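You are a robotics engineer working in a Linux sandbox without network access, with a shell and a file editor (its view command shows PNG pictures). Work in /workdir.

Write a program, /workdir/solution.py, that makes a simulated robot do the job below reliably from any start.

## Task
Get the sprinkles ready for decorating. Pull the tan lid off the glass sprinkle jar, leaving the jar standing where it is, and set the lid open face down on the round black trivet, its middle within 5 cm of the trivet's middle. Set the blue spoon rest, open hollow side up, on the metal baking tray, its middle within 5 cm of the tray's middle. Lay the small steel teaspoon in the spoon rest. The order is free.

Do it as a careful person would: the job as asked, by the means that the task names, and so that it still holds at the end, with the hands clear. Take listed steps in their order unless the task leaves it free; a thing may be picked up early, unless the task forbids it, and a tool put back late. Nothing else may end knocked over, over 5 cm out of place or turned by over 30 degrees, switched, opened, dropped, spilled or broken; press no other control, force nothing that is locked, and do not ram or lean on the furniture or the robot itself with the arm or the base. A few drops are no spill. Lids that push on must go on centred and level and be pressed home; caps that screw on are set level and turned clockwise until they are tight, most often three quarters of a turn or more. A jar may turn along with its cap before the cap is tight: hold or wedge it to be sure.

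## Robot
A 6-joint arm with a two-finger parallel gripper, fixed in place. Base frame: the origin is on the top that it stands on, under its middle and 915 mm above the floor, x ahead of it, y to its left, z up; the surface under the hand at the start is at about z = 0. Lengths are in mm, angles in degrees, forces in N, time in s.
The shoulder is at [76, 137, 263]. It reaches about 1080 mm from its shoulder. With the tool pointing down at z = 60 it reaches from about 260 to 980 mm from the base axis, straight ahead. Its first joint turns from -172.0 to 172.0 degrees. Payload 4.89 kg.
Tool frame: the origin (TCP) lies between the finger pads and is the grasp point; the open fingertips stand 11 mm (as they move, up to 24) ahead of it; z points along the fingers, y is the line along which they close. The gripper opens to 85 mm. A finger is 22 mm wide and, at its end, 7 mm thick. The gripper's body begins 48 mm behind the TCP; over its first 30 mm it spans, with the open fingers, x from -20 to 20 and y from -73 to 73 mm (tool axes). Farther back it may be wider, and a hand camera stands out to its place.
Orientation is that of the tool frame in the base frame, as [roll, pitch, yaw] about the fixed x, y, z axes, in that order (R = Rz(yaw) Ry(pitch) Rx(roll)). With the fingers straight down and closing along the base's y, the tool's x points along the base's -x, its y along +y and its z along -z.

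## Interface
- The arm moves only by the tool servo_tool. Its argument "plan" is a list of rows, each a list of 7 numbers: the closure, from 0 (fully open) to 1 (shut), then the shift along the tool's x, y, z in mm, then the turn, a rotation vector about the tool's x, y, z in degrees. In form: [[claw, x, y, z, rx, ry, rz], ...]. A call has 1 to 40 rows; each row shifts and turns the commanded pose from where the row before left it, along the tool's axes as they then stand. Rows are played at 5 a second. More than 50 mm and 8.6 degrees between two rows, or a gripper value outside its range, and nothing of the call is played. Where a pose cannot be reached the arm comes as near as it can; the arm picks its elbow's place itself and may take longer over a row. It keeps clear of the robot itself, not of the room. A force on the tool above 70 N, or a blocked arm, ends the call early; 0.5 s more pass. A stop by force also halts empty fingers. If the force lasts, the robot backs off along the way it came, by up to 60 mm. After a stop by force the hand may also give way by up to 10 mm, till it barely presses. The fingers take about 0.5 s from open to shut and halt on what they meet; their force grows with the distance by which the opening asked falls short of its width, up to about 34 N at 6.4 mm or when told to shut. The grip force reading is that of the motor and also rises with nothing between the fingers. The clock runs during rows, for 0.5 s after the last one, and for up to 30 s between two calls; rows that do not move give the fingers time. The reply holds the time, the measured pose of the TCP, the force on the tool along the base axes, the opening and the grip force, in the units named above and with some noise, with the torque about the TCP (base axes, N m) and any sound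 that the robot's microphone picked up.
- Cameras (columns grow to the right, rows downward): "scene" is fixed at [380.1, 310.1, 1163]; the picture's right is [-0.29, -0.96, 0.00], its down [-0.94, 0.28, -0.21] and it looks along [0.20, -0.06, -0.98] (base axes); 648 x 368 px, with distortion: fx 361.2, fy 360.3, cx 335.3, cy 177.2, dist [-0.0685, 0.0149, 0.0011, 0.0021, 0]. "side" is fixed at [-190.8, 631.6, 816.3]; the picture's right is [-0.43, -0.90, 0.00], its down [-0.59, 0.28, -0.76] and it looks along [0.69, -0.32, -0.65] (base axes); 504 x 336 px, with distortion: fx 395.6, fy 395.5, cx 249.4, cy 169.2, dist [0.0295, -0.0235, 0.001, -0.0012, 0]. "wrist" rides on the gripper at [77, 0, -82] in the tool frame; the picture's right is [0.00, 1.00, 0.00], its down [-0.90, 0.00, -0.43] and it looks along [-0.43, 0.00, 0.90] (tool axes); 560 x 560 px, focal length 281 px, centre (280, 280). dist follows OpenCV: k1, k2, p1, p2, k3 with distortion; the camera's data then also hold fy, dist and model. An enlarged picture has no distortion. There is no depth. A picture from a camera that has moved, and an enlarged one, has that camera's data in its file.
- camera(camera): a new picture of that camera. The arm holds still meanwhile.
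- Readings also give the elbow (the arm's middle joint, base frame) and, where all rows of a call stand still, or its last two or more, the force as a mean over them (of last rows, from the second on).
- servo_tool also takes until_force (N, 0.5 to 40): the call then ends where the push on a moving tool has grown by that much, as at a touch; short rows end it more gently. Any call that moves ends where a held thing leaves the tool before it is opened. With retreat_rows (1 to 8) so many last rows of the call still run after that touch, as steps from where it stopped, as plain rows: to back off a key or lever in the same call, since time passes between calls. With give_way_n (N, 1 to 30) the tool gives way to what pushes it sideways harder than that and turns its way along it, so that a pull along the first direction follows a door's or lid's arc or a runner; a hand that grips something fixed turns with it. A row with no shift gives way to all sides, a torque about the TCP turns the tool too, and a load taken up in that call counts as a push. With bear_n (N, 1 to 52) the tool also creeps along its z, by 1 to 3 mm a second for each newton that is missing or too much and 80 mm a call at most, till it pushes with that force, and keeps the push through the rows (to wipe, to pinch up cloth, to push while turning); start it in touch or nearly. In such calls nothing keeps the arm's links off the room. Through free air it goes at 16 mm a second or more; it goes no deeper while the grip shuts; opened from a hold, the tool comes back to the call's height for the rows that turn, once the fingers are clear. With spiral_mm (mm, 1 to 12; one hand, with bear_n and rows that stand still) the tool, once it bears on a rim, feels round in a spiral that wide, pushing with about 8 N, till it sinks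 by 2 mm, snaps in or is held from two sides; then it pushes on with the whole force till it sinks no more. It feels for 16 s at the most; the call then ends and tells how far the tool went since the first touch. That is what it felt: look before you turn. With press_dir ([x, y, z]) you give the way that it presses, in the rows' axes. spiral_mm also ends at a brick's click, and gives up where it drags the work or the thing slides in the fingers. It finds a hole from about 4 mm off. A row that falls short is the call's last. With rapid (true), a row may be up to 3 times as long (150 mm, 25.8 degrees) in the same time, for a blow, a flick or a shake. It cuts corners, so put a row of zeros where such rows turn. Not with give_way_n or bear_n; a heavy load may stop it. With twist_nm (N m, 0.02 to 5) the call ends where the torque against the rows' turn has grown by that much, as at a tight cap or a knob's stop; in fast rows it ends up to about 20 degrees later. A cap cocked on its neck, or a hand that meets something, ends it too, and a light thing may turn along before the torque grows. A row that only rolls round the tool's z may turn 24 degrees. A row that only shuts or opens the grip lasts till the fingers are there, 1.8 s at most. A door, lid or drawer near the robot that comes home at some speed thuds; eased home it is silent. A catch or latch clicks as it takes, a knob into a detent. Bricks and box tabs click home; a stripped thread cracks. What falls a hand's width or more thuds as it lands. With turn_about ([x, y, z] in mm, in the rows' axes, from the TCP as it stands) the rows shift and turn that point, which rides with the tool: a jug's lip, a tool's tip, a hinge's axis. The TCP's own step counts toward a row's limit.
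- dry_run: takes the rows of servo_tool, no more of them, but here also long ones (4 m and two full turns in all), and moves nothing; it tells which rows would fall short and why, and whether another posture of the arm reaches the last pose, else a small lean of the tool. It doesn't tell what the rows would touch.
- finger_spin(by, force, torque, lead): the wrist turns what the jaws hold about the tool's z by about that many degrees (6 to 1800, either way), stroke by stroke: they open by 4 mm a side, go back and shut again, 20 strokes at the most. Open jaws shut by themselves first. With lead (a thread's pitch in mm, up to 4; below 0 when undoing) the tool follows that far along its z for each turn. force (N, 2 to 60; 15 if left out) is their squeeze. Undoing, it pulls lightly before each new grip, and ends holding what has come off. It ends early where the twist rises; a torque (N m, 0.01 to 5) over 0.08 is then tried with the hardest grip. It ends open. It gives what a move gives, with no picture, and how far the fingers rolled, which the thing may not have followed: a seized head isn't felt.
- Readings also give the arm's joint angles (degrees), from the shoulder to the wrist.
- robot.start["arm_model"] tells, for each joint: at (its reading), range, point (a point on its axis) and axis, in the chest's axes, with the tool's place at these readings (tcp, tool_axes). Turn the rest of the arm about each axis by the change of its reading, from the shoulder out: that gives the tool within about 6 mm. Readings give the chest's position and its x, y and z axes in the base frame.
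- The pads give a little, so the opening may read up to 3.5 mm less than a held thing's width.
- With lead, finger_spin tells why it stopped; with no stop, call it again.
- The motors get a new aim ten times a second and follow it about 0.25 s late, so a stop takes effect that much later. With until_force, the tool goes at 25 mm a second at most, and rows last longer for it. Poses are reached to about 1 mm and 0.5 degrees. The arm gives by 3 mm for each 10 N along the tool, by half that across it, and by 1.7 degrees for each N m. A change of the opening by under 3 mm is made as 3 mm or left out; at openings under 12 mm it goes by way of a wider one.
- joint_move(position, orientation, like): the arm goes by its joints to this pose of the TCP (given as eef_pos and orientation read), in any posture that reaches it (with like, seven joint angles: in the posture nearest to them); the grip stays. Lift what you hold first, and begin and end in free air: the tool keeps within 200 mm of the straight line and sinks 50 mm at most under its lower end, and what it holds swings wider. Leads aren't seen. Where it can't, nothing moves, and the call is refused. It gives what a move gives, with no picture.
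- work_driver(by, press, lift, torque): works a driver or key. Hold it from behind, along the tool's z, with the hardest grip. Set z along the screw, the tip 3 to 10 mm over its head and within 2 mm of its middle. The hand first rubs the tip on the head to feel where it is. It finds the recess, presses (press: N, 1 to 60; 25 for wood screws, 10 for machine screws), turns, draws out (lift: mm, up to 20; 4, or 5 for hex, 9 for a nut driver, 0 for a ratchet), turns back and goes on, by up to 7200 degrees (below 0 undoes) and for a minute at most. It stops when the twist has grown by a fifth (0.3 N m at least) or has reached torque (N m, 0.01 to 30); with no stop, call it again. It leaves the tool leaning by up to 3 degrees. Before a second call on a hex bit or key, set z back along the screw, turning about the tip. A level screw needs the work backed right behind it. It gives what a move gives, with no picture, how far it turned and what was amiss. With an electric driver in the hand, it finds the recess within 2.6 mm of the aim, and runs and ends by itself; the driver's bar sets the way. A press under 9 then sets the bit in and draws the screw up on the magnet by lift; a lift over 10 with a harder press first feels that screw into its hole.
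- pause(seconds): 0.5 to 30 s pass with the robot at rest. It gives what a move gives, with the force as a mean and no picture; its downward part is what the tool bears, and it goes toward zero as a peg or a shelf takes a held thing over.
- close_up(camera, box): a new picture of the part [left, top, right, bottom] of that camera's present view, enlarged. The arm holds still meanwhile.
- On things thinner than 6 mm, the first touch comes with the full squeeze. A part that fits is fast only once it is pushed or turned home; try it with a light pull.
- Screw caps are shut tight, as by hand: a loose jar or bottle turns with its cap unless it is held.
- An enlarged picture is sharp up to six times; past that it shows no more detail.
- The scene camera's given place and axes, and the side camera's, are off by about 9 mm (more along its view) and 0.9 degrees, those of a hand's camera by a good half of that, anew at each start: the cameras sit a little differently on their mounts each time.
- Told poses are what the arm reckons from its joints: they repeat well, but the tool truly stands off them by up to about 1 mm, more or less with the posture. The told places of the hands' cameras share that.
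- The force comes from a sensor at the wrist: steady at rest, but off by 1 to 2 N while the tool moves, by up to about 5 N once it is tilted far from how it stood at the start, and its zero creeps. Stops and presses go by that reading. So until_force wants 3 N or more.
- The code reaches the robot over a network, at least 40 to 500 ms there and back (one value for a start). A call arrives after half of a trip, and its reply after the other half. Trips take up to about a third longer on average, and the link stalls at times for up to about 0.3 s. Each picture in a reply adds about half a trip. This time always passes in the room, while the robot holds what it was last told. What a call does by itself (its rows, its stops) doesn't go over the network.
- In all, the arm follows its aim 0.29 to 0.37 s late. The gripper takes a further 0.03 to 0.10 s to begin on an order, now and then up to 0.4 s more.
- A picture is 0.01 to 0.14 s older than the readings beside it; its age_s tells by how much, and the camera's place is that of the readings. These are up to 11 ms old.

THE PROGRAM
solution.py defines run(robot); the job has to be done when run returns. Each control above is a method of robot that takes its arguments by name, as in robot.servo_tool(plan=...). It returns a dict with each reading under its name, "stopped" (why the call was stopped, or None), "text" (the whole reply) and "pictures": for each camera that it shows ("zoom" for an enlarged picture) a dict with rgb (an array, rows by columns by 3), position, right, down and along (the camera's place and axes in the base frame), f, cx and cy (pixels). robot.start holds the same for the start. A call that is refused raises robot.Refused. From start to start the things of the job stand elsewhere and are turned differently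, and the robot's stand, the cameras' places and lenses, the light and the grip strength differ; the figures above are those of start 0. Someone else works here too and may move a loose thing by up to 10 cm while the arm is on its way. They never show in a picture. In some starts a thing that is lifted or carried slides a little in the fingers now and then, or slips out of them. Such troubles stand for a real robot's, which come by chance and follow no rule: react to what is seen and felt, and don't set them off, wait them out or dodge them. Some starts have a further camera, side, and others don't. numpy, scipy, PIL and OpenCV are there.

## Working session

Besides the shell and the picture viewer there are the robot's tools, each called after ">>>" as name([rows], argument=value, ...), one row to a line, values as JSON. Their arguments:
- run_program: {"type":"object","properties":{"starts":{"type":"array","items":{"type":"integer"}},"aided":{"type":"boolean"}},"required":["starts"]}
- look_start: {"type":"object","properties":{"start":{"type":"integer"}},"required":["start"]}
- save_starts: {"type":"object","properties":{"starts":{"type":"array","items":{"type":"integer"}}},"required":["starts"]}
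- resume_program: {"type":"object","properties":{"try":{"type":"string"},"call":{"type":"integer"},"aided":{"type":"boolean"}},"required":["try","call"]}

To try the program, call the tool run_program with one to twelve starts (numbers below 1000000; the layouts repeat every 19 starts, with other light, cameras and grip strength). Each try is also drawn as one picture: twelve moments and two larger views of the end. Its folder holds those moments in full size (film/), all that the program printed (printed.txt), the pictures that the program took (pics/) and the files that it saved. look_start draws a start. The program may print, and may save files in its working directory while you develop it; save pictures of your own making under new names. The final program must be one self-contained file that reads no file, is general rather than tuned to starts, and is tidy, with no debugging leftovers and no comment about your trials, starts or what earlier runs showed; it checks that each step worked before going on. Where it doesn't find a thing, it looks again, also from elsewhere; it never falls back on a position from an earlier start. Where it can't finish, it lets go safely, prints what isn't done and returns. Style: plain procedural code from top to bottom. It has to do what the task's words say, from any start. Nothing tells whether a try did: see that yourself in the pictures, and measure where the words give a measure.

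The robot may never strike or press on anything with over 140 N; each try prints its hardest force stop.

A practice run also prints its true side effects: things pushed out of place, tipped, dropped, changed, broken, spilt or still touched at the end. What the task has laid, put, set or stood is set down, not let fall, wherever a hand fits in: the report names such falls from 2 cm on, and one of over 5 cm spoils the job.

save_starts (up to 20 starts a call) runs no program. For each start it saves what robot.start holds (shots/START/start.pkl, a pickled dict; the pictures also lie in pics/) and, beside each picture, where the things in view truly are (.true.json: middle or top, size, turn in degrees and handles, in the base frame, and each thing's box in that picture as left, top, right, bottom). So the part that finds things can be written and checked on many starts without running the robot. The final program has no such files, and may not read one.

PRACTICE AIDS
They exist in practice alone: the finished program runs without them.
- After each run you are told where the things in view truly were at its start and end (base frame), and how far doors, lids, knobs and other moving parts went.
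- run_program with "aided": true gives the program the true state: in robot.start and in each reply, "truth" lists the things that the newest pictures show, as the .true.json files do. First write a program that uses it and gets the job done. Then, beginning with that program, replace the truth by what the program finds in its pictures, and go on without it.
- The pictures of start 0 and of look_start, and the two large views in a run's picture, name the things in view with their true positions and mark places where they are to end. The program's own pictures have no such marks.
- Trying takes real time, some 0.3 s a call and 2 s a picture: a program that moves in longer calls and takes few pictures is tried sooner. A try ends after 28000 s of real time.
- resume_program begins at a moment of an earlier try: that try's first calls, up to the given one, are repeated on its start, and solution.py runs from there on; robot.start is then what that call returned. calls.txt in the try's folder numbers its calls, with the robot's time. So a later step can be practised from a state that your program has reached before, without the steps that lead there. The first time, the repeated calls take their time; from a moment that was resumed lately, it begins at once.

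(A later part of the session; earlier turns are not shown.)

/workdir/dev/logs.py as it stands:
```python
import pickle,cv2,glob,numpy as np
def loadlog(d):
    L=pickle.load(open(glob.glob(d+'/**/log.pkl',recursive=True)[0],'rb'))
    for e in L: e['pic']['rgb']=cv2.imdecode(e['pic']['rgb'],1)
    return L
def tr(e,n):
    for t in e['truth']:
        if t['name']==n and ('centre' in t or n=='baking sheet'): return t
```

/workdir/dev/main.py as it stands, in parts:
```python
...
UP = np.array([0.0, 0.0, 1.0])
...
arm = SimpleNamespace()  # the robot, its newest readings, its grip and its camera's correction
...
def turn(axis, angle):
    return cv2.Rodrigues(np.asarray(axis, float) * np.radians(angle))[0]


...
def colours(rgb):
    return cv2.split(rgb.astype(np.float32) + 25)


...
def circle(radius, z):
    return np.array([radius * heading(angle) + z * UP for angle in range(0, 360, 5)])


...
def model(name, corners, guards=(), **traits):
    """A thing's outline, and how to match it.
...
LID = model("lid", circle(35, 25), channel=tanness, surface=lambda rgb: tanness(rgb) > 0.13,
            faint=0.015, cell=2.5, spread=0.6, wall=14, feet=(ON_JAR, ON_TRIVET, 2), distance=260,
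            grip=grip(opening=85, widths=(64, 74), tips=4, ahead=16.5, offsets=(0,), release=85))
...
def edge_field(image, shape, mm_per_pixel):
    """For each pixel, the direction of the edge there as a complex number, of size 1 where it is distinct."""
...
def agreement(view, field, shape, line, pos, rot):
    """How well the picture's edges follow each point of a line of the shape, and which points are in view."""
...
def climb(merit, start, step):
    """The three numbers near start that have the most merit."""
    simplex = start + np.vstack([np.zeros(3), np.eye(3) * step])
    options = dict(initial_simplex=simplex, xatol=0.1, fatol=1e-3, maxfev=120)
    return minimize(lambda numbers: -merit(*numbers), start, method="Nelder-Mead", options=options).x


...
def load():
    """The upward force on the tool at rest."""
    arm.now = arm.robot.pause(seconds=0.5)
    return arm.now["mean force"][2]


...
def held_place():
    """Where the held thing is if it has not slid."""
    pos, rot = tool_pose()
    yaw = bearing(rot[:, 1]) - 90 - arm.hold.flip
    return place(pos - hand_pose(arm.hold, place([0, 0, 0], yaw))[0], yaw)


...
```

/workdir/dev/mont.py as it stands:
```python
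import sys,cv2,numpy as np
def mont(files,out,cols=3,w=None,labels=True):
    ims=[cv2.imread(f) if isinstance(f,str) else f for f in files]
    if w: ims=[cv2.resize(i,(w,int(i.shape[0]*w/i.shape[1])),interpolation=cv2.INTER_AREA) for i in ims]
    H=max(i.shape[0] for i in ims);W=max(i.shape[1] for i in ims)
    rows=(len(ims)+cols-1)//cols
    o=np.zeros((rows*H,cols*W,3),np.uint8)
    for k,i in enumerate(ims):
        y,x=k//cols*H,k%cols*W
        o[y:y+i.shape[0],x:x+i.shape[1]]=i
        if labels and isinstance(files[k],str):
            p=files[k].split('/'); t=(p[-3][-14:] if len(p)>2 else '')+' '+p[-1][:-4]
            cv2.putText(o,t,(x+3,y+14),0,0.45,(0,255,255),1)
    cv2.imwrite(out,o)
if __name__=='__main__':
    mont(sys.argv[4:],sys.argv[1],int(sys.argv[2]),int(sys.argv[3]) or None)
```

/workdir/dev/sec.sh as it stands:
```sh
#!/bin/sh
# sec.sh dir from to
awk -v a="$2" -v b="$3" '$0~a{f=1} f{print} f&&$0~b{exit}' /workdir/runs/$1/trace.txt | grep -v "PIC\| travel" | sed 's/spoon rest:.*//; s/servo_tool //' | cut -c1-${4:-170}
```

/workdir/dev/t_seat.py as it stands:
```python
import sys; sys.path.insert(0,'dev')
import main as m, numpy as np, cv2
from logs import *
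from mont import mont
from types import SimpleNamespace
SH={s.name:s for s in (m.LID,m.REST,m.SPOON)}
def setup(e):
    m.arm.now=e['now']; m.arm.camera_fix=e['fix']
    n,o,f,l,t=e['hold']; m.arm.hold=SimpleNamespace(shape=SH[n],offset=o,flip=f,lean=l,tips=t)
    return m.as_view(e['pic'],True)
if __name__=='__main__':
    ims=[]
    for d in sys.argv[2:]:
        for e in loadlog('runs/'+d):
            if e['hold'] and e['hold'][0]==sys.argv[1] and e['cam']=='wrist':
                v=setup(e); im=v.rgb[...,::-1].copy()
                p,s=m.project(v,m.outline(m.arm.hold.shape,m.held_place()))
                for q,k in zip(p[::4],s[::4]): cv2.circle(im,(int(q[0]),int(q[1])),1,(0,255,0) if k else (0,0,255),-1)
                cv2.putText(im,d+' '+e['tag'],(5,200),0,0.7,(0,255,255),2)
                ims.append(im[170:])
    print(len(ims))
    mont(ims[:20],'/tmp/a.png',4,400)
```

View /tmp/a.png

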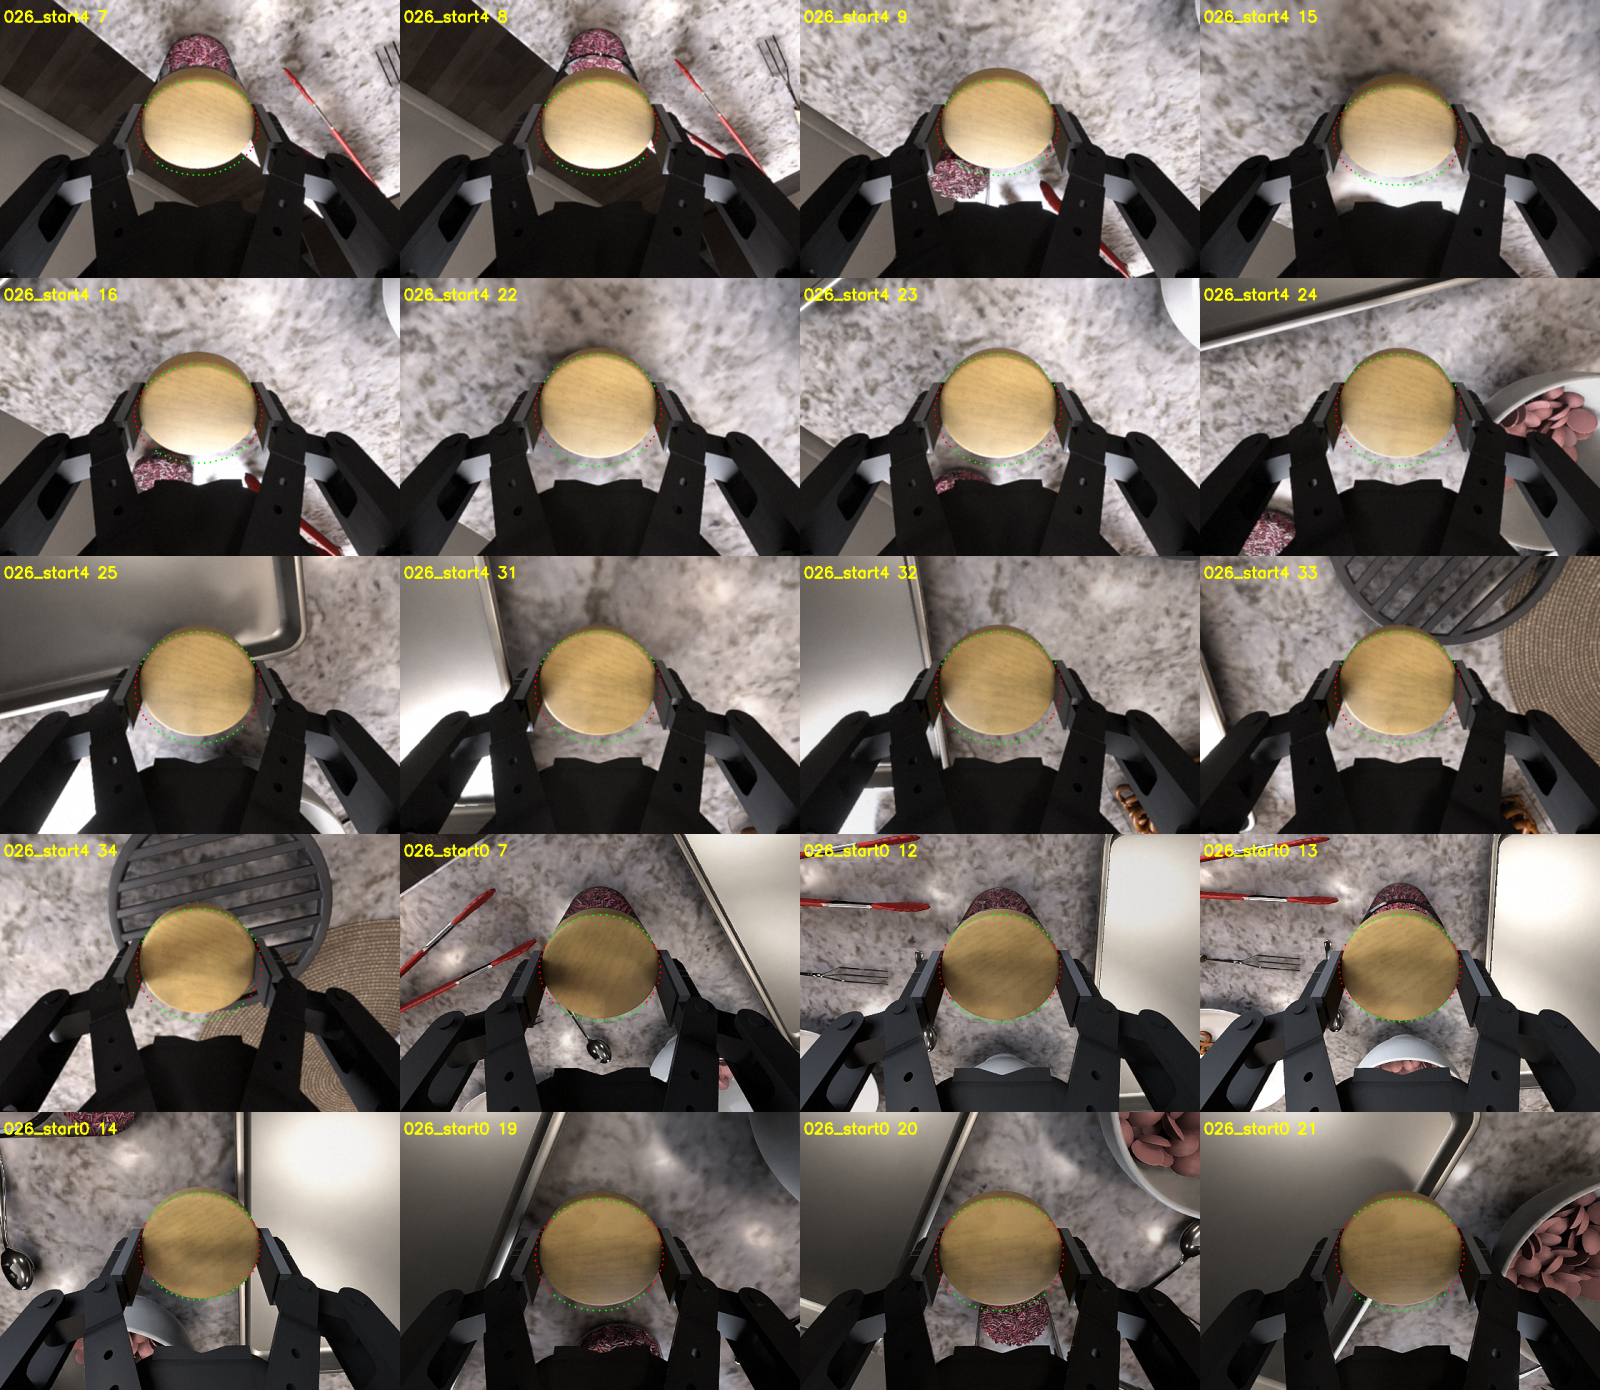

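```bash
cd /workdir && cat > dev/t_seat2.py <<'E'
from t_seat import *
from main import *
def seat2(view):
    shape, thing = arm.hold.shape, held_place()
    field = edge_field(shape.channel(view.rgb), shape, 0.3)
    level, pivot = turn(UP, thing.yaw), np.array([arm.hold.offset, 0, np.median(shape.rim.points[:, 2])])
    tips = shape.turn_step < 360
    def merit(sunk, tipped, shift):
        rot = level @ turn([0, 1, 0], tipped*tips)
        marks, seen = agreement(view, field, shape, shape.rim, thing.pos + level @ (pivot + [shift, 0, -sunk]) - rot @ pivot, rot)
        return marks.sum() / (seen.sum() + 20)
    starts = [np.array([sunk, 0, shift]) for sunk in np.arange(-4, 19, 1.5) for shift in np.arange(-6, 6.1, 1.5)]
    starts.sort(key=lambda start: -merit(*start))
    best = max((climb(merit, start, 1.5) for start in starts[:3]), key=lambda found: merit(*found))
    return best.round(1), round(merit(*best),2)
for d in sys.argv[2:]:
    for e in loadlog('runs/'+d):
        if e.get('hold') and e['hold'][0]==sys.argv[1] and e['cam']=='wrist':
            v=setup(e); t=tr(e,'lid'); hp=held_place()
            print(d,e['tag'],e['hold'][1:],seat2(v), t and np.round(np.array(t['centre'])-hp.pos-[0,0,13],1))
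E
python3 dev/t_seat2.py lid 026_start4 026_start0 026_start7; grep -n "lid" runs/026_start4/trace.txt | head -5; python3 - <<'E'
import json
print([t for t in json.load(open('/workdir/shots/4/pics/000_scene.true.json')) if 'lid' in str(t)] if False else open('/workdir/shots/4/pics/000_scene.true.json').read()[:1500])
E
```

```text
026_start4 7 (0, 180, 0, np.float64(11.0)) (array([0.3, 0.3, 1.3]), np.float64(0.41)) [ 1.4  0.6 -1.3]
026_start4 8 (0, 180, 0, np.float64(11.0)) (array([ 0.8, -1.8,  0.4]), np.float64(0.43)) [ 0.6  0.3 -1.1]
026_start4 9 (0, 180, 0, np.float64(11.0)) (array([ 7.9, -0.1, -2. ]), np.float64(0.5)) [ 1.3 -0.2 -1.2]
026_start4 15 (0, 180, 0, 4) (array([ 9. ,  1.1, -3. ]), np.float64(0.44)) [ 2.3  0.  -2.2]
026_start4 16 (0, 180, 0, 4) (array([ 6.5, -0. , -2.4]), np.float64(0.44)) [ 2.3 -0.2 -2.2]
026_start4 22 (0, 180, -10, 4) (array([ 9.4,  0.1, -1.5]), np.float64(0.59)) [ 2.  -0.3 -2.6]
026_start4 23 (0, 180, -10, 4) (array([ 9.8, -0.3, -2.6]), np.float64(0.62)) [ 2.8  0.7 -3.1]
026_start4 24 (0, 180, -10, 4) (array([10.7, -1.9, -2.7]), np.float64(0.69)) [ 2.4  1.2 -2.6]
026_start4 25 (0, 180, -10, 4) (array([ 8.5, -0.3, -1.7]), np.float64(0.66)) [ 2.2  0.9 -2.1]
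026_start4 31 (0, 180, -10, 4) (array([ 8.5,  1.1, -1.5]), np.float64(0.69)) [ 0.9  0.9 -2.3]
026_start4 32 (0, 180, -10, 4) (array([ 9.3,  0.3, -1.6]), np.float64(0.7)) [ 1.5  1.2 -2.4]
026_start4 33 (0, 180, -10, 4) (array([ 9.2, -0.1, -1.4]), np.float64(0.73)) [ 1.3  1.5 -2.9]
026_start4 34 (0, 180, -10, 4) (array([ 7.6,  0.3, -1.1]), np.float64(0.73)) [ 0.3  1.8 -2.3]
026_start0 7 (0, 180, -10, np.float64(11.0)) (array([ 3.4, -0.1, -0.4]), np.float64(0.73)) [ 1.3 -0.9 -1.8]
026_start0 12 (0, 180, -10, np.float64(11.0)) (array([ 3. ,  0.3, -0.8]), np.float64(0.75)) [ 0.8 -0.1 -1.5]
026_start0 13 (0, 180, -10, np.float64(11.0)) (array([ 1.9,  0.3, -0.9]), np.float64(0.75)) [ 0.7 -0.4 -0.3]
026_start0 14 (0, 180, -10, np.float64(11.0)) (array([ 1.8, -1.2, -0.7]), np.float64(0.75)) [ 0.7 -0.6 -0.6]
026_start0 19 (0, 180, -10, 4) (array([ 4.4,  1. , -0.5]), np.float64(0.61)) [ 0.4 -0.3 -2.1]
026_start0 20 (0, 180, -10, 4) (array([ 5.1,  0.2, -0.6]), np.float64(0.67)) [ 0.4 -0.2 -2.2]
026_start0 21 (0, 180, -10, 4) (array([ 4.6,  0. , -0.4]), np.float64(0.69)) [ 0.7 -0.  -2.6]
026_start0 22 (0, 180, -10, 4) (array([ 4.6, -0.3, -0.4]), np.float64(0.67)) [ 0.6 -0.1 -2.5]
026_start0 23 (0, 180, -10, 4) (array([ 5. , -1.3, -0.8]), np.float64(0.69)) [ 0.2 -0.  -2.2]
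026_start0 24 (0, 180, -10, 4) (array([ 4.7, -0.3, -0.4]), np.float64(0.69)) [ 0.6 -0.1 -1.9]
026_start0 25 (0, 180, -10, 4) (array([ 4.3,  1. , -0.1]), np.float64(0.68)) [ 0.5  0.2 -2.5]
026_start7 7 (0, 180, 0, np.float64(11.0)) (array([ 0.6,  0.4, -0.3]), np.float64(0.75)) [-0.2 -0.1 -1.4]
026_start7 8 (0, 180, 0, np.float64(11.0)) (array([ 0.3,  0.4, -0.6]), np.float64(0.75)) [-1.1  0.8 -0.1]
026_start7 9 (0, 180, 0, np.float64(11.0)) (array([ 0.5,  1.1, -0.2]), np.float64(0.76)) [-1.3  0.4 -0.7]
026_start7 10 (0, 180, 0, np.float64(11.0)) (array([-0.5, -0.5, -0.2]), np.float64(0.7)) [-0.2  0.8 -0.2]
026_start7 11 (0, 180, 0, np.float64(11.0)) (array([-0. ,  0.6, -0.6]), np.float64(0.73)) [-0.9  0.7  0. ]
026_start7 12 (0, 180, 0, np.float64(11.0)) (array([ 0.4,  0.2, -0.2]), np.float64(0.74)) [-1.2  0.  -0.3]
026_start7 13 (0, 180, 0, np.float64(11.0)) (array([-1. ,  0.7,  0.6]), np.float64(0.74)) [-1.   0.2  0.2]
026_start7 14 (0, 180, 0, np.float64(11.0)) (array([-0.2, -0.9,  0.7]), np.float64(0.74)) [-1.2 -0.5  0. ]
1:   0.0 search (view, lid, [240.0, 0.0, 0.0], 850) -> ([758.0, 104.3, 85.0] y0 s0.87, [788.0, 97.9, 2.0] y0 s0.77) [1.4s]
24:  33.5 search (view, lid, [758.0, 104.3, 85.0], 260) -> ([764.0, 104.9, 85.0] y0 s0.73) [0.4s]
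26:  33.5 locate (lid) -> [764.0, 104.9, 85.0] y0 s0.73 [0.5s]
30:  36.4 approach (lid, [764.0, 104.9, 85.0] y0 s0.73, ([11.9, 316.1, 19.0] y0 s0.00, [11.9, 316.1, 19.0] y15 s0.00, [11.9, 316.1, 19.0] y30 s0.00, [11.9, 316.1, 19.0] y45 s0.00), ()) -> (hold(0,180,0,11.0), 180) [0.4s]
32:  36.4 search (view, lid, [764.0, 104.9, 85.0], 130) -> ([764.2, 104.8, 85.0] y0 s0.71) [0.4s]
{"time_s": 0.0, "things": [{"name": "sprinkle jar", "centre": [766.0, 105.0, 47.0], "size": [70.0, 70.0, 94.0], "yaw": -123.0, "tilt": 0, "foot_top_z": [0.0, 94.0], "box": [241, 73, 265, 95]}, {"name": "lid", "centre": [766.0, 105.0, 97.0], "size": [70.0, 70.0, 25.0], "yaw": -123.0, "tilt": 0, "foot_top_z": [84.0, 110.0], "box": [238, 65, 259, 86]}, {"name": "trivet", "top": [12.0, 316.0, 19.0], "size": [122.0, 122.0], "yaw": -13.0}, {"name": "spoon rest", "centre": [324.0, -322.0, 14.0], "size": [218.0, 95.0, 28.0], "yaw": -118.0, "tilt": 0, "foot_top_z": [0.0, 28.0], "box": [395, 50, 454, 86]}, {"name": "baking sheet", "top": [365.0, 66.0, 4.0], "size": [355.0, 235.0], "yaw": 123.0}, {"name": "teaspoon", "centre": [588.0, 427.0, 7.0], "size": [140.0, 29.0, 14.0], "yaw": -39.0, "tilt": 0, "foot_top_z": [0.0, 14.0], "handles": [[573.0, 439.0, 7.0]], "box": [228, 165, 239, 203]}, {"name": "baking tray", "centre": [365.0, 66.0, 9.0], "size": [390.0, 270.0, 18.0], "yaw": 123.0, "tilt": 0, "foot_top_z": [0.0, 18.0], "box": [304, 88, 390, 203]}]}
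```

```bash
cd /workdir && cat > dev/t_seat2.py <<'E'
from t_seat import *
from main import *
def seat2(view,shape,free):
    thing = held_place()
    view.clear[:] = 1
    field = edge_field(shape.channel(view.rgb), shape, 0.3)
    level, pivot = turn(UP, thing.yaw), np.array([arm.hold.offset, 0, np.median(shape.rim.points[:, 2])])
    def merit(sunk, tipped, shift):
        rot = level @ turn([0, 1, 0], tipped*(free==1))
        marks, seen = agreement(view, field, shape, shape.rim, thing.pos + level @ (pivot + [shift, tipped*(free==2), -sunk]) - rot @ pivot, rot)
        return marks.sum() / (seen.sum() + 20)
    starts = [np.array([sunk, 0, shift]) for sunk in np.arange(-4, 19, 1.5) for shift in np.arange(-6, 6.1, 1.5)]
    starts.sort(key=lambda start: -merit(*start))
    best = max((climb(merit, start, 1.5) for start in starts[:3]), key=lambda found: merit(*found))
    return str(best.round(1).tolist()).ljust(20)+ '%.2f'%merit(*best)
A=model("lid", circle(35, 25), channel=lightness, order=2, faint=0.02, spread=0.4)
B=model("lid", circle(35, 25), channel=lambda rgb: np.log(colours(rgb)[0]), order=1, faint=0.02, spread=0.4)
for d in sys.argv[2:]:
    for e in loadlog('runs/'+d):
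        if e.get('hold') and e['hold'][0]==sys.argv[1] and e['cam']=='wrist':
            v=setup(e); t=tr(e,'lid'); hp=held_place()
            print(d,e['tag'].rjust(2),seat2(v,A,1),'|',seat2(v,A,2),'|',seat2(v,B,1),'|',seat2(v,LID,2), t and np.round(np.array(t['centre'])-hp.pos-[0,0,13],1))
E
python3 dev/t_seat2.py lid 026_start4 026_start0 026_start7
```

```text
026_start4  7 [8.7, -1.1, -3.5]   0.82 | [8.8, 0.4, -3.8]    0.82 | [6.4, -1.3, -2.5]   0.84 | [2.3, 0.1, 0.1]     0.40 [ 1.4  0.6 -1.3]
026_start4  8 [9.4, -0.4, -4.3]   0.83 | [8.9, 0.6, -4.0]    0.83 | [7.0, -0.6, -3.3]   0.85 | [2.7, 0.2, -0.8]    0.43 [ 0.6  0.3 -1.1]
026_start4  9 [9.3, -0.7, -4.3]   0.74 | [9.8, 0.2, -4.5]    0.74 | [9.0, -0.9, -4.3]   0.80 | [6.6, 0.5, -1.5]    0.52 [ 1.3 -0.2 -1.2]
026_start4 15 [10.6, 2.4, -4.2]   0.66 | [10.1, -0.1, -5.1]  0.65 | [9.0, 1.1, -2.9]    0.75 | [8.1, 0.0, -2.3]    0.48 [ 2.3  0.  -2.2]
026_start4 16 [9.3, -1.2, -4.6]   0.69 | [10.0, 0.3, -5.2]   0.69 | [9.1, -0.7, -4.6]   0.76 | [7.1, 0.5, -2.5]    0.49 [ 2.3 -0.2 -2.2]
026_start4 22 [10.5, 0.6, -2.9]   0.78 | [10.4, 0.4, -3.1]   0.78 | [10.0, 1.4, -2.2]   0.84 | [8.7, 0.3, -1.1]    0.62 [ 2.  -0.3 -2.6]
026_start4 23 [10.1, -0.7, -3.7]  0.79 | [10.6, 0.1, -3.8]   0.79 | [10.3, -0.7, -4.0]  0.83 | [8.9, 0.2, -2.0]    0.63 [ 2.8  0.7 -3.1]
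026_start4 24 [11.6, 6.8, -0.5]   0.68 | [10.7, 0.3, -2.9]   0.65 | [9.6, -1.2, -3.7]   0.70 | [9.5, 0.3, -1.9]    0.66 [ 2.4  1.2 -2.6]
026_start4 25 [11.6, 3.0, -3.1]   0.78 | [10.3, -0.2, -2.9]  0.77 | [9.1, 1.4, -2.6]    0.82 | [8.3, -0.2, -1.5]   0.66 [ 2.2  0.9 -2.1]
026_start4 31 [10.3, 2.6, -2.1]   0.74 | [9.0, 0.5, -1.9]    0.74 | [10.3, 3.5, -1.9]   0.82 | [8.6, -0.0, -1.4]   0.68 [ 0.9  0.9 -2.3]
026_start4 32 [10.2, 1.3, -1.7]   0.72 | [9.6, 0.8, -1.8]    0.74 | [11.6, 2.1, -3.1]   0.74 | [9.4, 0.2, -1.3]    0.67 [ 1.5  1.2 -2.4]
026_start4 33 [10.7, 1.6, -2.1]   0.69 | [9.9, 0.4, -2.0]    0.70 | [10.7, 1.5, -3.1]   0.69 | [9.5, -0.3, -1.3]   0.70 [ 1.3  1.5 -2.9]
026_start4 34 [9.6, 0.0, -1.8]    0.68 | [9.8, 1.1, -1.9]    0.72 | [10.3, 4.0, -2.1]   0.68 | [7.7, 0.7, -1.1]    0.74 [ 0.3  1.8 -2.3]
026_start0  7 [6.1, 2.0, -1.6]    0.69 | [5.0, 0.0, -1.2]    0.68 | [9.4, 3.1, -2.2]    0.43 | [3.8, -0.1, -0.6]   0.75 [ 1.3 -0.9 -1.8]
026_start0 12 [5.2, 1.9, -1.5]    0.71 | [3.9, 0.3, -1.1]    0.71 | [9.5, 4.5, -2.4]    0.45 | [3.3, -0.3, -1.0]   0.77 [ 0.8 -0.1 -1.5]
026_start0 13 [4.4, 2.3, -1.4]    0.69 | [2.7, 0.2, -0.7]    0.68 | [9.0, 7.0, -2.7]    0.54 | [2.4, -0.3, -1.1]   0.77 [ 0.7 -0.4 -0.3]
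026_start0 14 [5.2, 3.3, -1.8]    0.69 | [3.2, 0.1, -1.1]    0.68 | [7.5, 5.5, -2.5]    0.72 | [2.0, -0.4, -0.7]   0.77 [ 0.7 -0.6 -0.6]
026_start0 19 [5.4, 1.1, -0.6]    0.79 | [5.1, -0.8, -0.7]   0.81 | [6.7, 4.1, -1.2]    0.82 | [4.4, -0.5, -0.4]   0.67 [ 0.4 -0.3 -2.1]
026_start0 20 [5.4, 0.0, -0.6]    0.76 | [5.5, -0.3, -0.6]   0.76 | [3.9, -0.3, -0.4]   0.67 | [4.6, -0.4, -0.2]   0.70 [ 0.4 -0.2 -2.2]
026_start0 21 [6.1, 0.3, -1.0]    0.71 | [5.9, -0.4, -1.0]   0.71 | [5.1, 1.2, -0.9]    0.75 | [4.5, -0.0, -0.3]   0.72 [ 0.7 -0.  -2.6]
026_start0 22 [4.7, -0.7, -0.4]   0.72 | [5.2, -0.6, -0.6]   0.73 | [5.9, 2.0, -1.1]    0.68 | [4.3, -0.7, -0.1]   0.70 [ 0.6 -0.1 -2.5]
026_start0 23 [5.1, -0.4, -0.6]   0.69 | [5.6, -0.4, -1.0]   0.69 | [8.5, 5.7, -2.7]    0.56 | [4.4, -0.3, -0.4]   0.71 [ 0.2 -0.  -2.2]
026_start0 24 [5.9, 0.2, -1.1]    0.78 | [5.8, -0.5, -1.1]   0.78 | [7.5, 4.9, -1.8]    0.58 | [4.2, -0.5, -0.1]   0.72 [ 0.6 -0.1 -1.9]
026_start0 25 [5.9, 1.4, -0.8]    0.82 | [5.8, -0.6, -0.8]   0.83 | [6.2, 1.9, -0.9]    0.87 | [3.8, -0.7, 0.2]    0.72 [ 0.5  0.2 -2.5]
026_start7  7 [2.2, 0.3, -1.4]    0.50 | [2.0, 0.1, -1.3]    0.50 | [3.0, 2.0, -2.3]    0.47 | [1.0, -0.0, -0.5]   0.76 [-0.2 -0.1 -1.4]
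026_start7  8 [1.7, 0.3, -1.0]    0.55 | [1.5, -0.1, -0.9]   0.55 | [1.8, 1.0, -1.5]    0.53 | [0.6, -0.2, -0.6]   0.76 [-1.1  0.8 -0.1]
026_start7  9 [1.6, 0.4, -0.7]    0.59 | [1.3, -0.2, -0.6]   0.60 | [2.8, 1.5, -1.9]    0.65 | [0.8, -0.3, -0.3]   0.76 [-1.3  0.4 -0.7]
026_start7 10 [1.6, 1.5, -1.5]    0.65 | [1.0, 0.2, -1.2]    0.65 | [4.7, 2.7, -3.2]    0.52 | [0.1, -0.1, -0.5]   0.70 [-0.2  0.8 -0.2]
026_start7 11 [1.8, 1.2, -1.6]    0.57 | [1.0, 0.1, -1.2]    0.57 | [5.0, 4.1, -3.4]    0.35 | [0.3, -0.1, -0.7]   0.73 [-0.9  0.7  0. ]
026_start7 12 [1.0, 0.3, -0.4]    0.59 | [0.8, 0.8, -0.2]    0.62 | [0.2, 1.8, -0.5]    0.39 | [0.3, 0.7, -0.1]    0.76 [-1.2  0.  -0.3]
026_start7 13 [0.9, 0.5, -0.2]    0.62 | [0.9, 1.1, -0.2]    0.68 | [1.5, 1.6, -0.6]    0.62 | [-0.4, 0.7, 0.3]    0.74 [-1.   0.2  0.2]
026_start7 14 [0.9, 0.6, -0.0]    0.57 | [0.2, 1.1, 0.4]     0.61 | [7.0, 4.9, 1.4]     0.48 | [-0.0, 0.7, 0.7]    0.75 [-1.2 -0.5  0. ]
```

```bash
cd /workdir && dev/sec.sh 026_start4 '^ +83.5 approach' '106.3 PLAN' 200; echo; dev/sec.sh 026_start0 '152.5 carry' '193.4 PLAN' 200
```

```text
  83.5 approach (lid, [626.8, 142.7, 2.0] y0 s0.85, ([11.7, 316.2, 19.0] y0 s0.00, [11.7, 316.2, 19.0] y15 s0.00, [11.7, 316.2, 19.0] y30 s0.00, [11.7, 316.2, 19.0] y45 s0.00), ()) -> (hold(0,180,0,4)
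  83.5 search (view, lid, [626.8, 142.7, 2.0], 130) -> ([625.0, 142.5, 2.0] y0 s0.69) [0.3s]
  83.5 search (view, wafer bowl, [536.6, 309.5, 0.0], 110) -> ([536.2, 309.6, 0.0] y0 s0.56) [0.1s]
  85.0   n1 [624.9, 142.7, 127.5] [180.0, 0.0, 179.9] F[0.1, 0.2, 0.3] M[-0.01, 0.01, 0.0] w85.1 g0.0  
  89.2   n9 [624.9, 142.0, 40.4] [-180.0, 0.0, -179.6] F[0.1, 0.4, 0.2] M[-0.08, 0.01, 0.0] w85.1 g0.0  
  91.7   n9 [625.0, 142.9, 22.4] [180.0, 0.0, 179.9] F[0.1, 0.2, -0.1] M[-0.02, 0.03, -0.01] w85.1 g0.1  
  91.7 feel_toward ([625.0, 142.5, 22.5], R) -> 0.43 [0.0s]
  91.7 search (view, lid, [625.0, 142.5, 2.0], 7) -> () [0.0s]
  94.0   n7 [626.8, 143.8, 147.0] [180.0, 0.0, 179.9] F[0.0, 0.6, -0.2] M[-0.08, -0.01, -0.01] w85.1 g0.0  
  95.4   n1 [625.4, 142.6, 147.5] [180.0, 0.0, 179.9] F[0.0, 0.1, -0.1] M[-0.01, 0.01, -0.01] w85.1 g0.1  
  95.4 approach (lid, [625.0, 142.5, 2.0] y0 s0.69, ([11.7, 316.2, 19.0] y0 s0.00, [11.7, 316.2, 19.0] y15 s0.00, [11.7, 316.2, 19.0] y30 s0.00, [11.7, 316.2, 19.0] y45 s0.00), ()) -> (hold(0,180,0,4)
  95.4 search (view, lid, [625.0, 142.5, 2.0], 130) -> ([625.3, 142.5, 2.0] y0 s0.70) [0.3s]
  95.4 search (view, wafer bowl, [536.2, 309.6, 0.0], 110) -> ([535.9, 309.3, 0.0] y0 s0.57) [0.1s]
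  96.8   n1 [625.8, 142.5, 127.4] [180.0, 0.0, 179.9] F[0.3, 0.0, 0.5] M[0.02, 0.05, -0.02] w85.1 g0.1  
 101.0   n9 [625.5, 142.3, 40.2] [180.0, 0.0, 179.9] F[-0.1, -0.2, 0.3] M[0.03, -0.01, 0.0] w85.1 g0.1  
 103.5   n9 [625.8, 142.1, 22.3] [180.0, 0.0, -179.6] F[0.2, 0.1, 0.3] M[-0.02, 0.02, -0.01] w85.1 g0.1  
 103.5 feel_toward ([625.3, 142.5, 22.5], R) -> 0.67 [0.0s]
 104.6   pause n0 [625.7, 142.1, 22.3] [180.0, 0.0, -179.6] F[0.15, 0.28, 0.4] M[-0.04, 0.02, -0.01] w85.1 g0.0  
 104.6 load () -> 0.4 [0.0s]
 106.3   n1 [625.7, 142.0, 22.7] [180.0, 0.0, -179.6] F[0.17, 0.21, 0.77] M[-0.04, 0.05, 0.0] w69.7 g21.8  
 106.3 seat () -> sunk 7.0 tipped -3.0 s0.44 [0.1s]
 106.3 take (lid, [626.8, 142.7, 2.0] y0 s0.85, ([11.7, 316.2, 19.0] y0 s0.00, [11.7, 316.2, 19.0] y15 s0.00, [11.7, 316.2, 19.0] y30 s0.00, [11.7, 316.2, 19.0] y45 s0.00), ()) -> True [1.7s]
 106.3 PLAN 40 high 0 [(626, 142, 44, -180), (556, 166, 50, -160), (473, 194, 50, -160), (389, 223, 44, -160), (306, 251, 44, -160), (226, 273, 44, -152), (149, 289, 44, -135), (73, 304, 44, -118)] [0

 152.5 carry (([737.4, 558.3, 112.0] y-360 s0.00, [723.3, 547.3, 112.0] y-360 s0.00, [709.2, 536.3, 112.0] y-360 s0.00, [695.2, 525.2, 112.0] y-360 s0.00), ()) -> False [0.3s]
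 152.5 bring (trivet, f, ()) -> None [0.4s]
 154.8   n4 [651.5, 492.0, 39.7] [179.9, -10.1, 0.3] F[-0.5, 0.6, 0.5] M[-0.06, -0.04, 0.01] w70.0 g33.7  
            T lid [654.0, 492.0, 23.0] t1 off [0.7, -0.0, -0.0] foot 11
 157.3   n10 [651.9, 492.8, 29.7] [179.8, -10.1, 0.3] F[-0.1, 0.8, 1.0] M[-0.08, -0.02, 0.01] w70.0 g33.9 stopped in row 9: the force on the tool changed by as much as was asked; the commanded pose no
            T lid [655.0, 492.0, 13.0] t1 off [1.3, -0.8, -0.0] foot 1
 157.3 feel_toward ([651.4, 492.3, 21.2], R) -> 8.57 [0.0s]
 158.6   n1 [651.8, 493.0, 29.8] [179.9, -10.1, 0.2] F[-0.61, 1.99, 0.26] M[-0.07, -0.04, -0.06] w85.1 g0.0  
 160.1   n3 [651.6, 492.4, 59.2] [-179.7, -10.2, 0.1] F[-0.3, 0.4, -0.3] M[-0.05, -0.05, 0.0] w85.1 g0.1  
 161.4   n2 [638.1, 492.9, 138.7] [179.8, -10.1, 0.2] F[0.2, 0.6, -0.3] M[-0.07, 0.01, -0.02] w85.1 g0.0  
 161.4 set_down (None) -> None [0.0s]
 161.4 lid_step (()) -> False [2.8s]
 161.4 DRY would fall short: row 14 (row 14: the arm would meet the robot's body; short by 14.0 mm and 0.0 degrees; no clear posture reaches the last pose from h
 161.4 DRY would fall short: row 13, 14 (row 13: the arm would meet the robot's body; short by 18.0 mm and 0.0 degrees; no clear posture reaches the last pose fr
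 161.4 DRY would fall short: row 9, 10 (row 9: the arm would meet the robot's body; short by 14.0 mm and 0.0 degrees; no clear posture reaches the last pose from
 161.4 DRY would fall short: row 14 (row 14: the arm would meet the robot's body; short by 13.0 mm and 1.0 degrees; no clear posture reaches the last pose from h
 161.4 DRY would fall short: row 13, 14 (row 13: the arm would meet the robot's body; short by 14.0 mm and 0.0 degrees; no clear posture reaches the last pose fr
 161.4 DRY would fall short: row 9, 10 (row 9: the arm would meet the robot's body; short by 12.0 mm and 1.0 degrees; no clear posture reaches the last pose from
 161.4 DRY would fall short: row 9, 10 (row 9: the arm would meet the robot's body; short by 18.0 mm and 1.0 degrees; no clear posture reaches the last pose from
 161.4 DRY would fall short: row 13, 14 (row 13: the arm would meet the robot's body; short by 17.0 mm and 0.0 degrees; no clear posture reaches the last pose fr
 161.4 DRY would fall short: row 10, 11 (row 10: the arm would meet the robot's body; short by 18.0 mm and 1.0 degrees; no clear posture reaches the last pose fr
 161.4 DRY would fall short: row 14 (row 14: the arm would meet the robot's body; short by 5.0 mm and 1.0 degrees; no clear posture reaches the last pose from he
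 161.4 DRY would fall short: row 13, 14 (row 13: the arm would meet the robot's body; short by 5.0 mm and 0.0 degrees; no clear posture reaches the last pose fro
 161.4 DRY would fall short: row 9, 10 (row 9: the arm would meet the robot's body; short by 5.0 mm and 1.0 degrees; no clear posture reaches the last pose from 
 161.4 DRY would fall short: row 8, 9, 10 (row 8: the arm would meet the robot's body; short by 28.0 mm and 0.0 degrees; no clear posture reaches the last pose f
 161.4 DRY would fall short: row 13, 14, 15 (row 13: the arm would meet the robot's body; short by 18.0 mm and 0.0 degrees; no clear posture reaches the last pos
 161.4 DRY would fall short: row 10, 11 (row 10: the arm would meet the robot's body; short by 61.0 mm and 0.0 degrees; no clear posture reaches the last pose fr
 169.7   n16 [186.1, 298.4, 205.8] [-179.9, -11.9, -60.0] F[0.5, 1.0, 0.6] M[-0.12, 0.08, 0.0] w85.1 g0.0  
 169.7 search (view, trivet, [214.2, 249.4, 0.0], 260) -> ([214.3, 249.4, 0.0] y0 s0.82) [0.1s]
 169.7 locate (trivet) -> [214.3, 249.4, 0.0] y0 s0.82 [0.4s]
 174.6   n16 [653.4, 515.8, 171.1] [179.9, -0.1, -89.9] F[-0.6, -0.1, -0.4] M[0.0, -0.1, 0.01] w85.1 g0.1  
 174.6 search (view, lid, [653.2, 492.3, 0.0], 260) -> ([653.3, 492.6, 2.0] y0 s0.91) [0.4s]
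 174.6 search (view, wafer bowl, [509.5, 549.4, 0.0], 110) -> ([509.3, 549.4, 0.0] y0 s0.83) [0.1s]
 174.6 locate (lid) -> [653.3, 492.6, 2.0] y0 s0.91 [0.6s]
 176.6   n1 [653.2, 515.9, 171.2] [180.0, -0.1, -89.8] F[-0.55, -0.06, -0.37] M[0.0, -0.05, 0.01] w85.1 g0.1  
 180.4   n11 [673.2, 504.5, 147.4] [179.9, -10.2, -150.0] F[-0.1, 0.4, -0.1] M[-0.03, 0.0, 0.01] w85.1 g0.0  
 180.4 approach (lid, [653.3, 492.6, 2.0] y0 s0.91, ([214.3, 249.4, 19.0] y0 s0.00, [214.3, 249.4, 19.0] y15 s0.00, [214.3, 249.4, 19.0] y30 s0.00, [214.3, 249.4, 19.0] y45 s0.00), ()) -> (hold(0,180,
 180.4 search (view, lid, [653.3, 492.6, 2.0], 130) -> ([652.9, 493.0, 2.0] y0 s0.91) [0.3s]
 180.4 search (view, wafer bowl, [509.3, 549.4, 0.0], 110) -> ([510.2, 549.7, 0.0] y0 s0.94) [0.1s]
 182.4   n1 [670.7, 503.1, 127.7] [179.9, -10.2, -150.0] F[0.0, -0.2, -0.2] M[0.05, 0.0, 0.01] w85.1 g0.0  
 186.8   n9 [657.6, 495.5, 41.9] [-179.8, -9.9, -150.1] F[-0.4, 0.0, 0.1] M[0.02, -0.03, 0.0] w85.1 g0.1  
 189.7   n10 [655.2, 494.5, 24.7] [180.0, -9.8, -150.0] F[0.0, 1.7, 1.3] M[-0.03, -0.03, 0.05] w85.7 g0.1  
 189.7 feel_toward ([654.4, 494.0, 24.2], R) -> 1.08 [0.0s]
 189.7 search (view, lid, [652.9, 493.0, 2.0], 7) -> ([652.8, 491.8, 2.0] y0 s0.38) [0.1s]
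 191.4   pause n0 [655.0, 494.3, 23.9] [179.7, -9.8, -149.9] F[-0.3, 1.42, 0.33] M[0.05, 0.02, 0.01] w85.1 g0.0  
 191.4 load () -> 0.33 [0.0s]
 193.4   n1 [655.2, 494.2, 24.3] [179.7, -9.8, -149.9] F[-0.24, -0.01, 0.15] M[0.05, 0.0, 0.01] w69.7 g33.8  
 193.4 seat () -> sunk 2.4 tipped -2.8 s0.61 [0.1s]
 193.4 take (lid, [653.3, 492.6, 2.0] y0 s0.91, ([214.3, 249.4, 19.0] y0 s0.00, [214.3, 249.4, 19.0] y15 s0.00, [214.3, 249.4, 19.0] y30 s0.00, [214.3, 249.4, 19.0] y45 s0.00), ()) -> True [1.1s]
 193.4 PLAN 30 high 0 [(654, 493, 44, -150), (589, 436, 51, -149), (511, 397, 44, -146), (433, 359, 44, -143), (355, 320, 44, -140), (277, 281, 44, -137)] [0.2s]
```

```bash
cd /workdir && python3 - <<'E'
import sys; sys.path.insert(0,'dev')
from logs import *
last=None
for e in loadlog('runs/026_start0'):
    t=e['truth'] and tr(e,'baking tray')
    if t and (t['centre'],t['yaw'])!=last: last=(t['centre'],t['yaw']); print(e['tag'],e['now']['time_s'],last)
E
dev/sec.sh 026_start0 '249.7 PLAN' '295.4 approach' 200 | grep -v search | head -60
```

```text
0 7.8 ([653.0, 315.0, 9.0], -176.0)
16 174.6 ([653.0, 309.0, 9.0], -176.0)
 249.7 PLAN 30 high 0 [(797, -74, 44, -423), (770, -1, 44, -434), (746, 65, 44, -455), (722, 130, 44, -476), (698, 196, 44, -498), (674, 261, 44, -519)] [0.1s]
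 252.2   n4 [786.3, -52.2, 64.9] [-179.9, 0.4, -62.9] F[-0.4, 0.6, -2.3] M[-0.01, -0.02, 0.0] w48.8 g33.9  
            T spoon rest [798.0, -76.0, 54.0] t1 off [0.3, -1.5, -3.4] foot 43
 252.2 seat () -> sunk 3.8 tipped 1.5 s0.72 [0.1s]
 252.2 has_slid () -> False [0.1s]
 254.9   n7 [757.5, 50.5, 64.6] [179.9, -0.1, -82.5] F[0.0, 0.1, -1.9] M[0.08, -0.01, 0.01] w48.8 g33.6  
            T spoon rest [760.0, 24.0, 54.0] t0 off [-0.8, -1.7, -3.1] foot 43
 254.9 seat () -> sunk 3.8 tipped 0.5 s0.75 [0.1s]
 254.9 has_slid () -> False [0.1s]
 257.6   n7 [737.2, 140.1, 65.5] [-179.8, 0.1, -112.6] F[-0.3, -0.2, -1.8] M[0.12, -0.1, 0.01] w48.8 g33.8  
            T spoon rest [727.0, 116.0, 55.0] t0 off [-0.6, -1.0, -3.0] foot 44
 257.6 seat () -> sunk 3.8 tipped 0.9 s0.67 [0.1s]
 257.6 has_slid () -> False [0.1s]
 260.4   n7 [712.4, 224.3, 64.8] [180.0, -0.1, -141.6] F[-0.2, 0.4, -2.4] M[0.01, -0.08, 0.02] w48.8 g34.2  
            T spoon rest [692.0, 208.0, 54.0] t0 off [-0.8, -0.8, -3.3] foot 43
 260.4 seat () -> sunk 3.8 tipped 0.6 s0.71 [0.1s]
 260.4 has_slid () -> False [0.1s]
 263.2   n7 [684.9, 304.0, 65.6] [180.0, 0.2, -171.8] F[-0.2, 0.4, -1.8] M[-0.03, -0.12, 0.01] w48.8 g33.7  
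            T spoon rest [659.0, 300.0, 55.0] t1 off [-1.2, -0.4, -3.1] foot 44
 263.2 seat () -> sunk 5.2 tipped 3.8 s0.57 [0.1s]
 263.2 has_slid () -> False [0.1s]
 264.7   n1 [680.4, 315.4, 65.7] [-180.0, -0.3, -175.8] F[-0.4, 0.0, -2.1] M[0.03, -0.18, 0.01] w48.8 g34.1  
            T spoon rest [655.0, 313.0, 55.0] t0 off [-0.5, -0.6, -3.2] foot 44
 264.7 carry (([797.4, -74.4, 44.0] y-423 s0.00, [791.4, -57.9, 44.0] y-423 s0.00, [785.3, -41.4, 44.0] y-423 s0.00, [780.1, -27.1, 44.0] y-426 s0.00), ()) -> True [0.4s]
 264.7 bring (tray, f, ()) -> [655.0, 313.7, 4.0] y184 s0.00 [0.8s]
 267.4   n4 [679.9, 315.5, 35.0] [-179.8, 0.2, -175.8] F[-0.5, 0.3, -2.0] M[-0.01, -0.17, 0.01] w48.8 g33.3  
            T spoon rest [654.0, 313.0, 24.0] t1 off [-1.0, -0.7, -3.5] foot 14
 269.5   n9 [680.3, 315.4, 28.6] [-179.8, -0.1, -175.8] F[-0.5, 0.2, -1.8] M[0.0, -0.15, 0.02] w48.8 g33.5 stopped in row 7: the force on the tool changed by as much as was asked; the commanded pose n
            T spoon rest [655.0, 313.0, 18.0] t0 off [-0.4, -0.6, -3.1] foot 7
 269.5 feel_toward ([680.0, 315.6, 17.5], R) -> 11.11 [0.0s]
 270.8   n1 [680.4, 315.4, 28.8] [-179.8, -0.1, -175.8] F[-0.45, 0.24, -0.11] M[-0.04, -0.07, 0.03] w66.1 g0.1  
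 272.3   n3 [680.0, 315.5, 58.5] [-179.8, 0.0, -175.8] F[-0.1, 0.1, -0.7] M[-0.02, -0.01, 0.01] w66.1 g0.1  
 273.6   n2 [680.5, 315.4, 138.4] [-179.8, 0.0, -175.8] F[-0.6, 0.6, -0.2] M[-0.07, -0.08, 0.01] w66.1 g0.1  
 273.6 set_down ([655.0, 313.7, 4.0] y184 s0.00) -> None [0.0s]
 273.6 rest_step (()) -> False [2.3s]
 276.1   n6 [713.5, 313.1, 325.5] [179.8, -12.0, -179.8] F[-0.5, 0.0, -1.3] M[0.0, -0.01, -0.02] w66.1 g0.0  
 276.1 locate (tray) -> [655.8, 315.9, 0.0] y4 s0.83 [0.7s]
 278.8   n3 [712.1, 313.6, 208.4] [-179.9, -12.1, 179.7] F[-0.1, 0.3, -0.5] M[-0.04, 0.02, 0.01] w66.1 g0.1  
 278.8 locate (spoon rest) -> [653.7, 313.3, 2.0] y184 s0.95 [0.3s]
 278.8 rest_step (()) -> True [1.0s]
 281.0   n1 [711.9, 313.3, 206.5] [-179.9, -12.1, 179.7] F[-0.2, 0.7, -0.7] M[-0.09, 0.01, 0.02] w66.1 g0.0  
 281.0 locate (spoon rest) -> [653.8, 313.3, 2.0] y184 s0.95 [0.3s]
 286.8   n14 [736.5, 500.9, 205.4] [179.9, -12.1, 90.3] F[-0.9, 0.1, -0.4] M[-0.01, -0.16, 0.0] w66.1 g0.1  
 286.8 locate (teaspoon) -> [627.9, 650.3, 1.0] y179 s0.79 [2.4s]
 291.2   n1 [736.5, 500.7, 205.4] [179.9, -12.1, 90.4] F[-0.95, 0.18, -0.49] M[-0.01, -0.16, -0.01] w30.1 g0.1  
 295.4   n14 [639.8, 650.5, 151.6] [179.9, 0.1, 179.3] F[0.0, 0.3, 0.3] M[-0.02, -0.01, 0.02] w30.1 g0.0  
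 295.4 approach (teaspoon, [627.9, 650.3, 1.0] y179 s0.79, ([639.9, 312.3, 19.0] y184 s0.00), ()) -> (hold(-12,180,0,1.5), 179.31) [0.1s]
```

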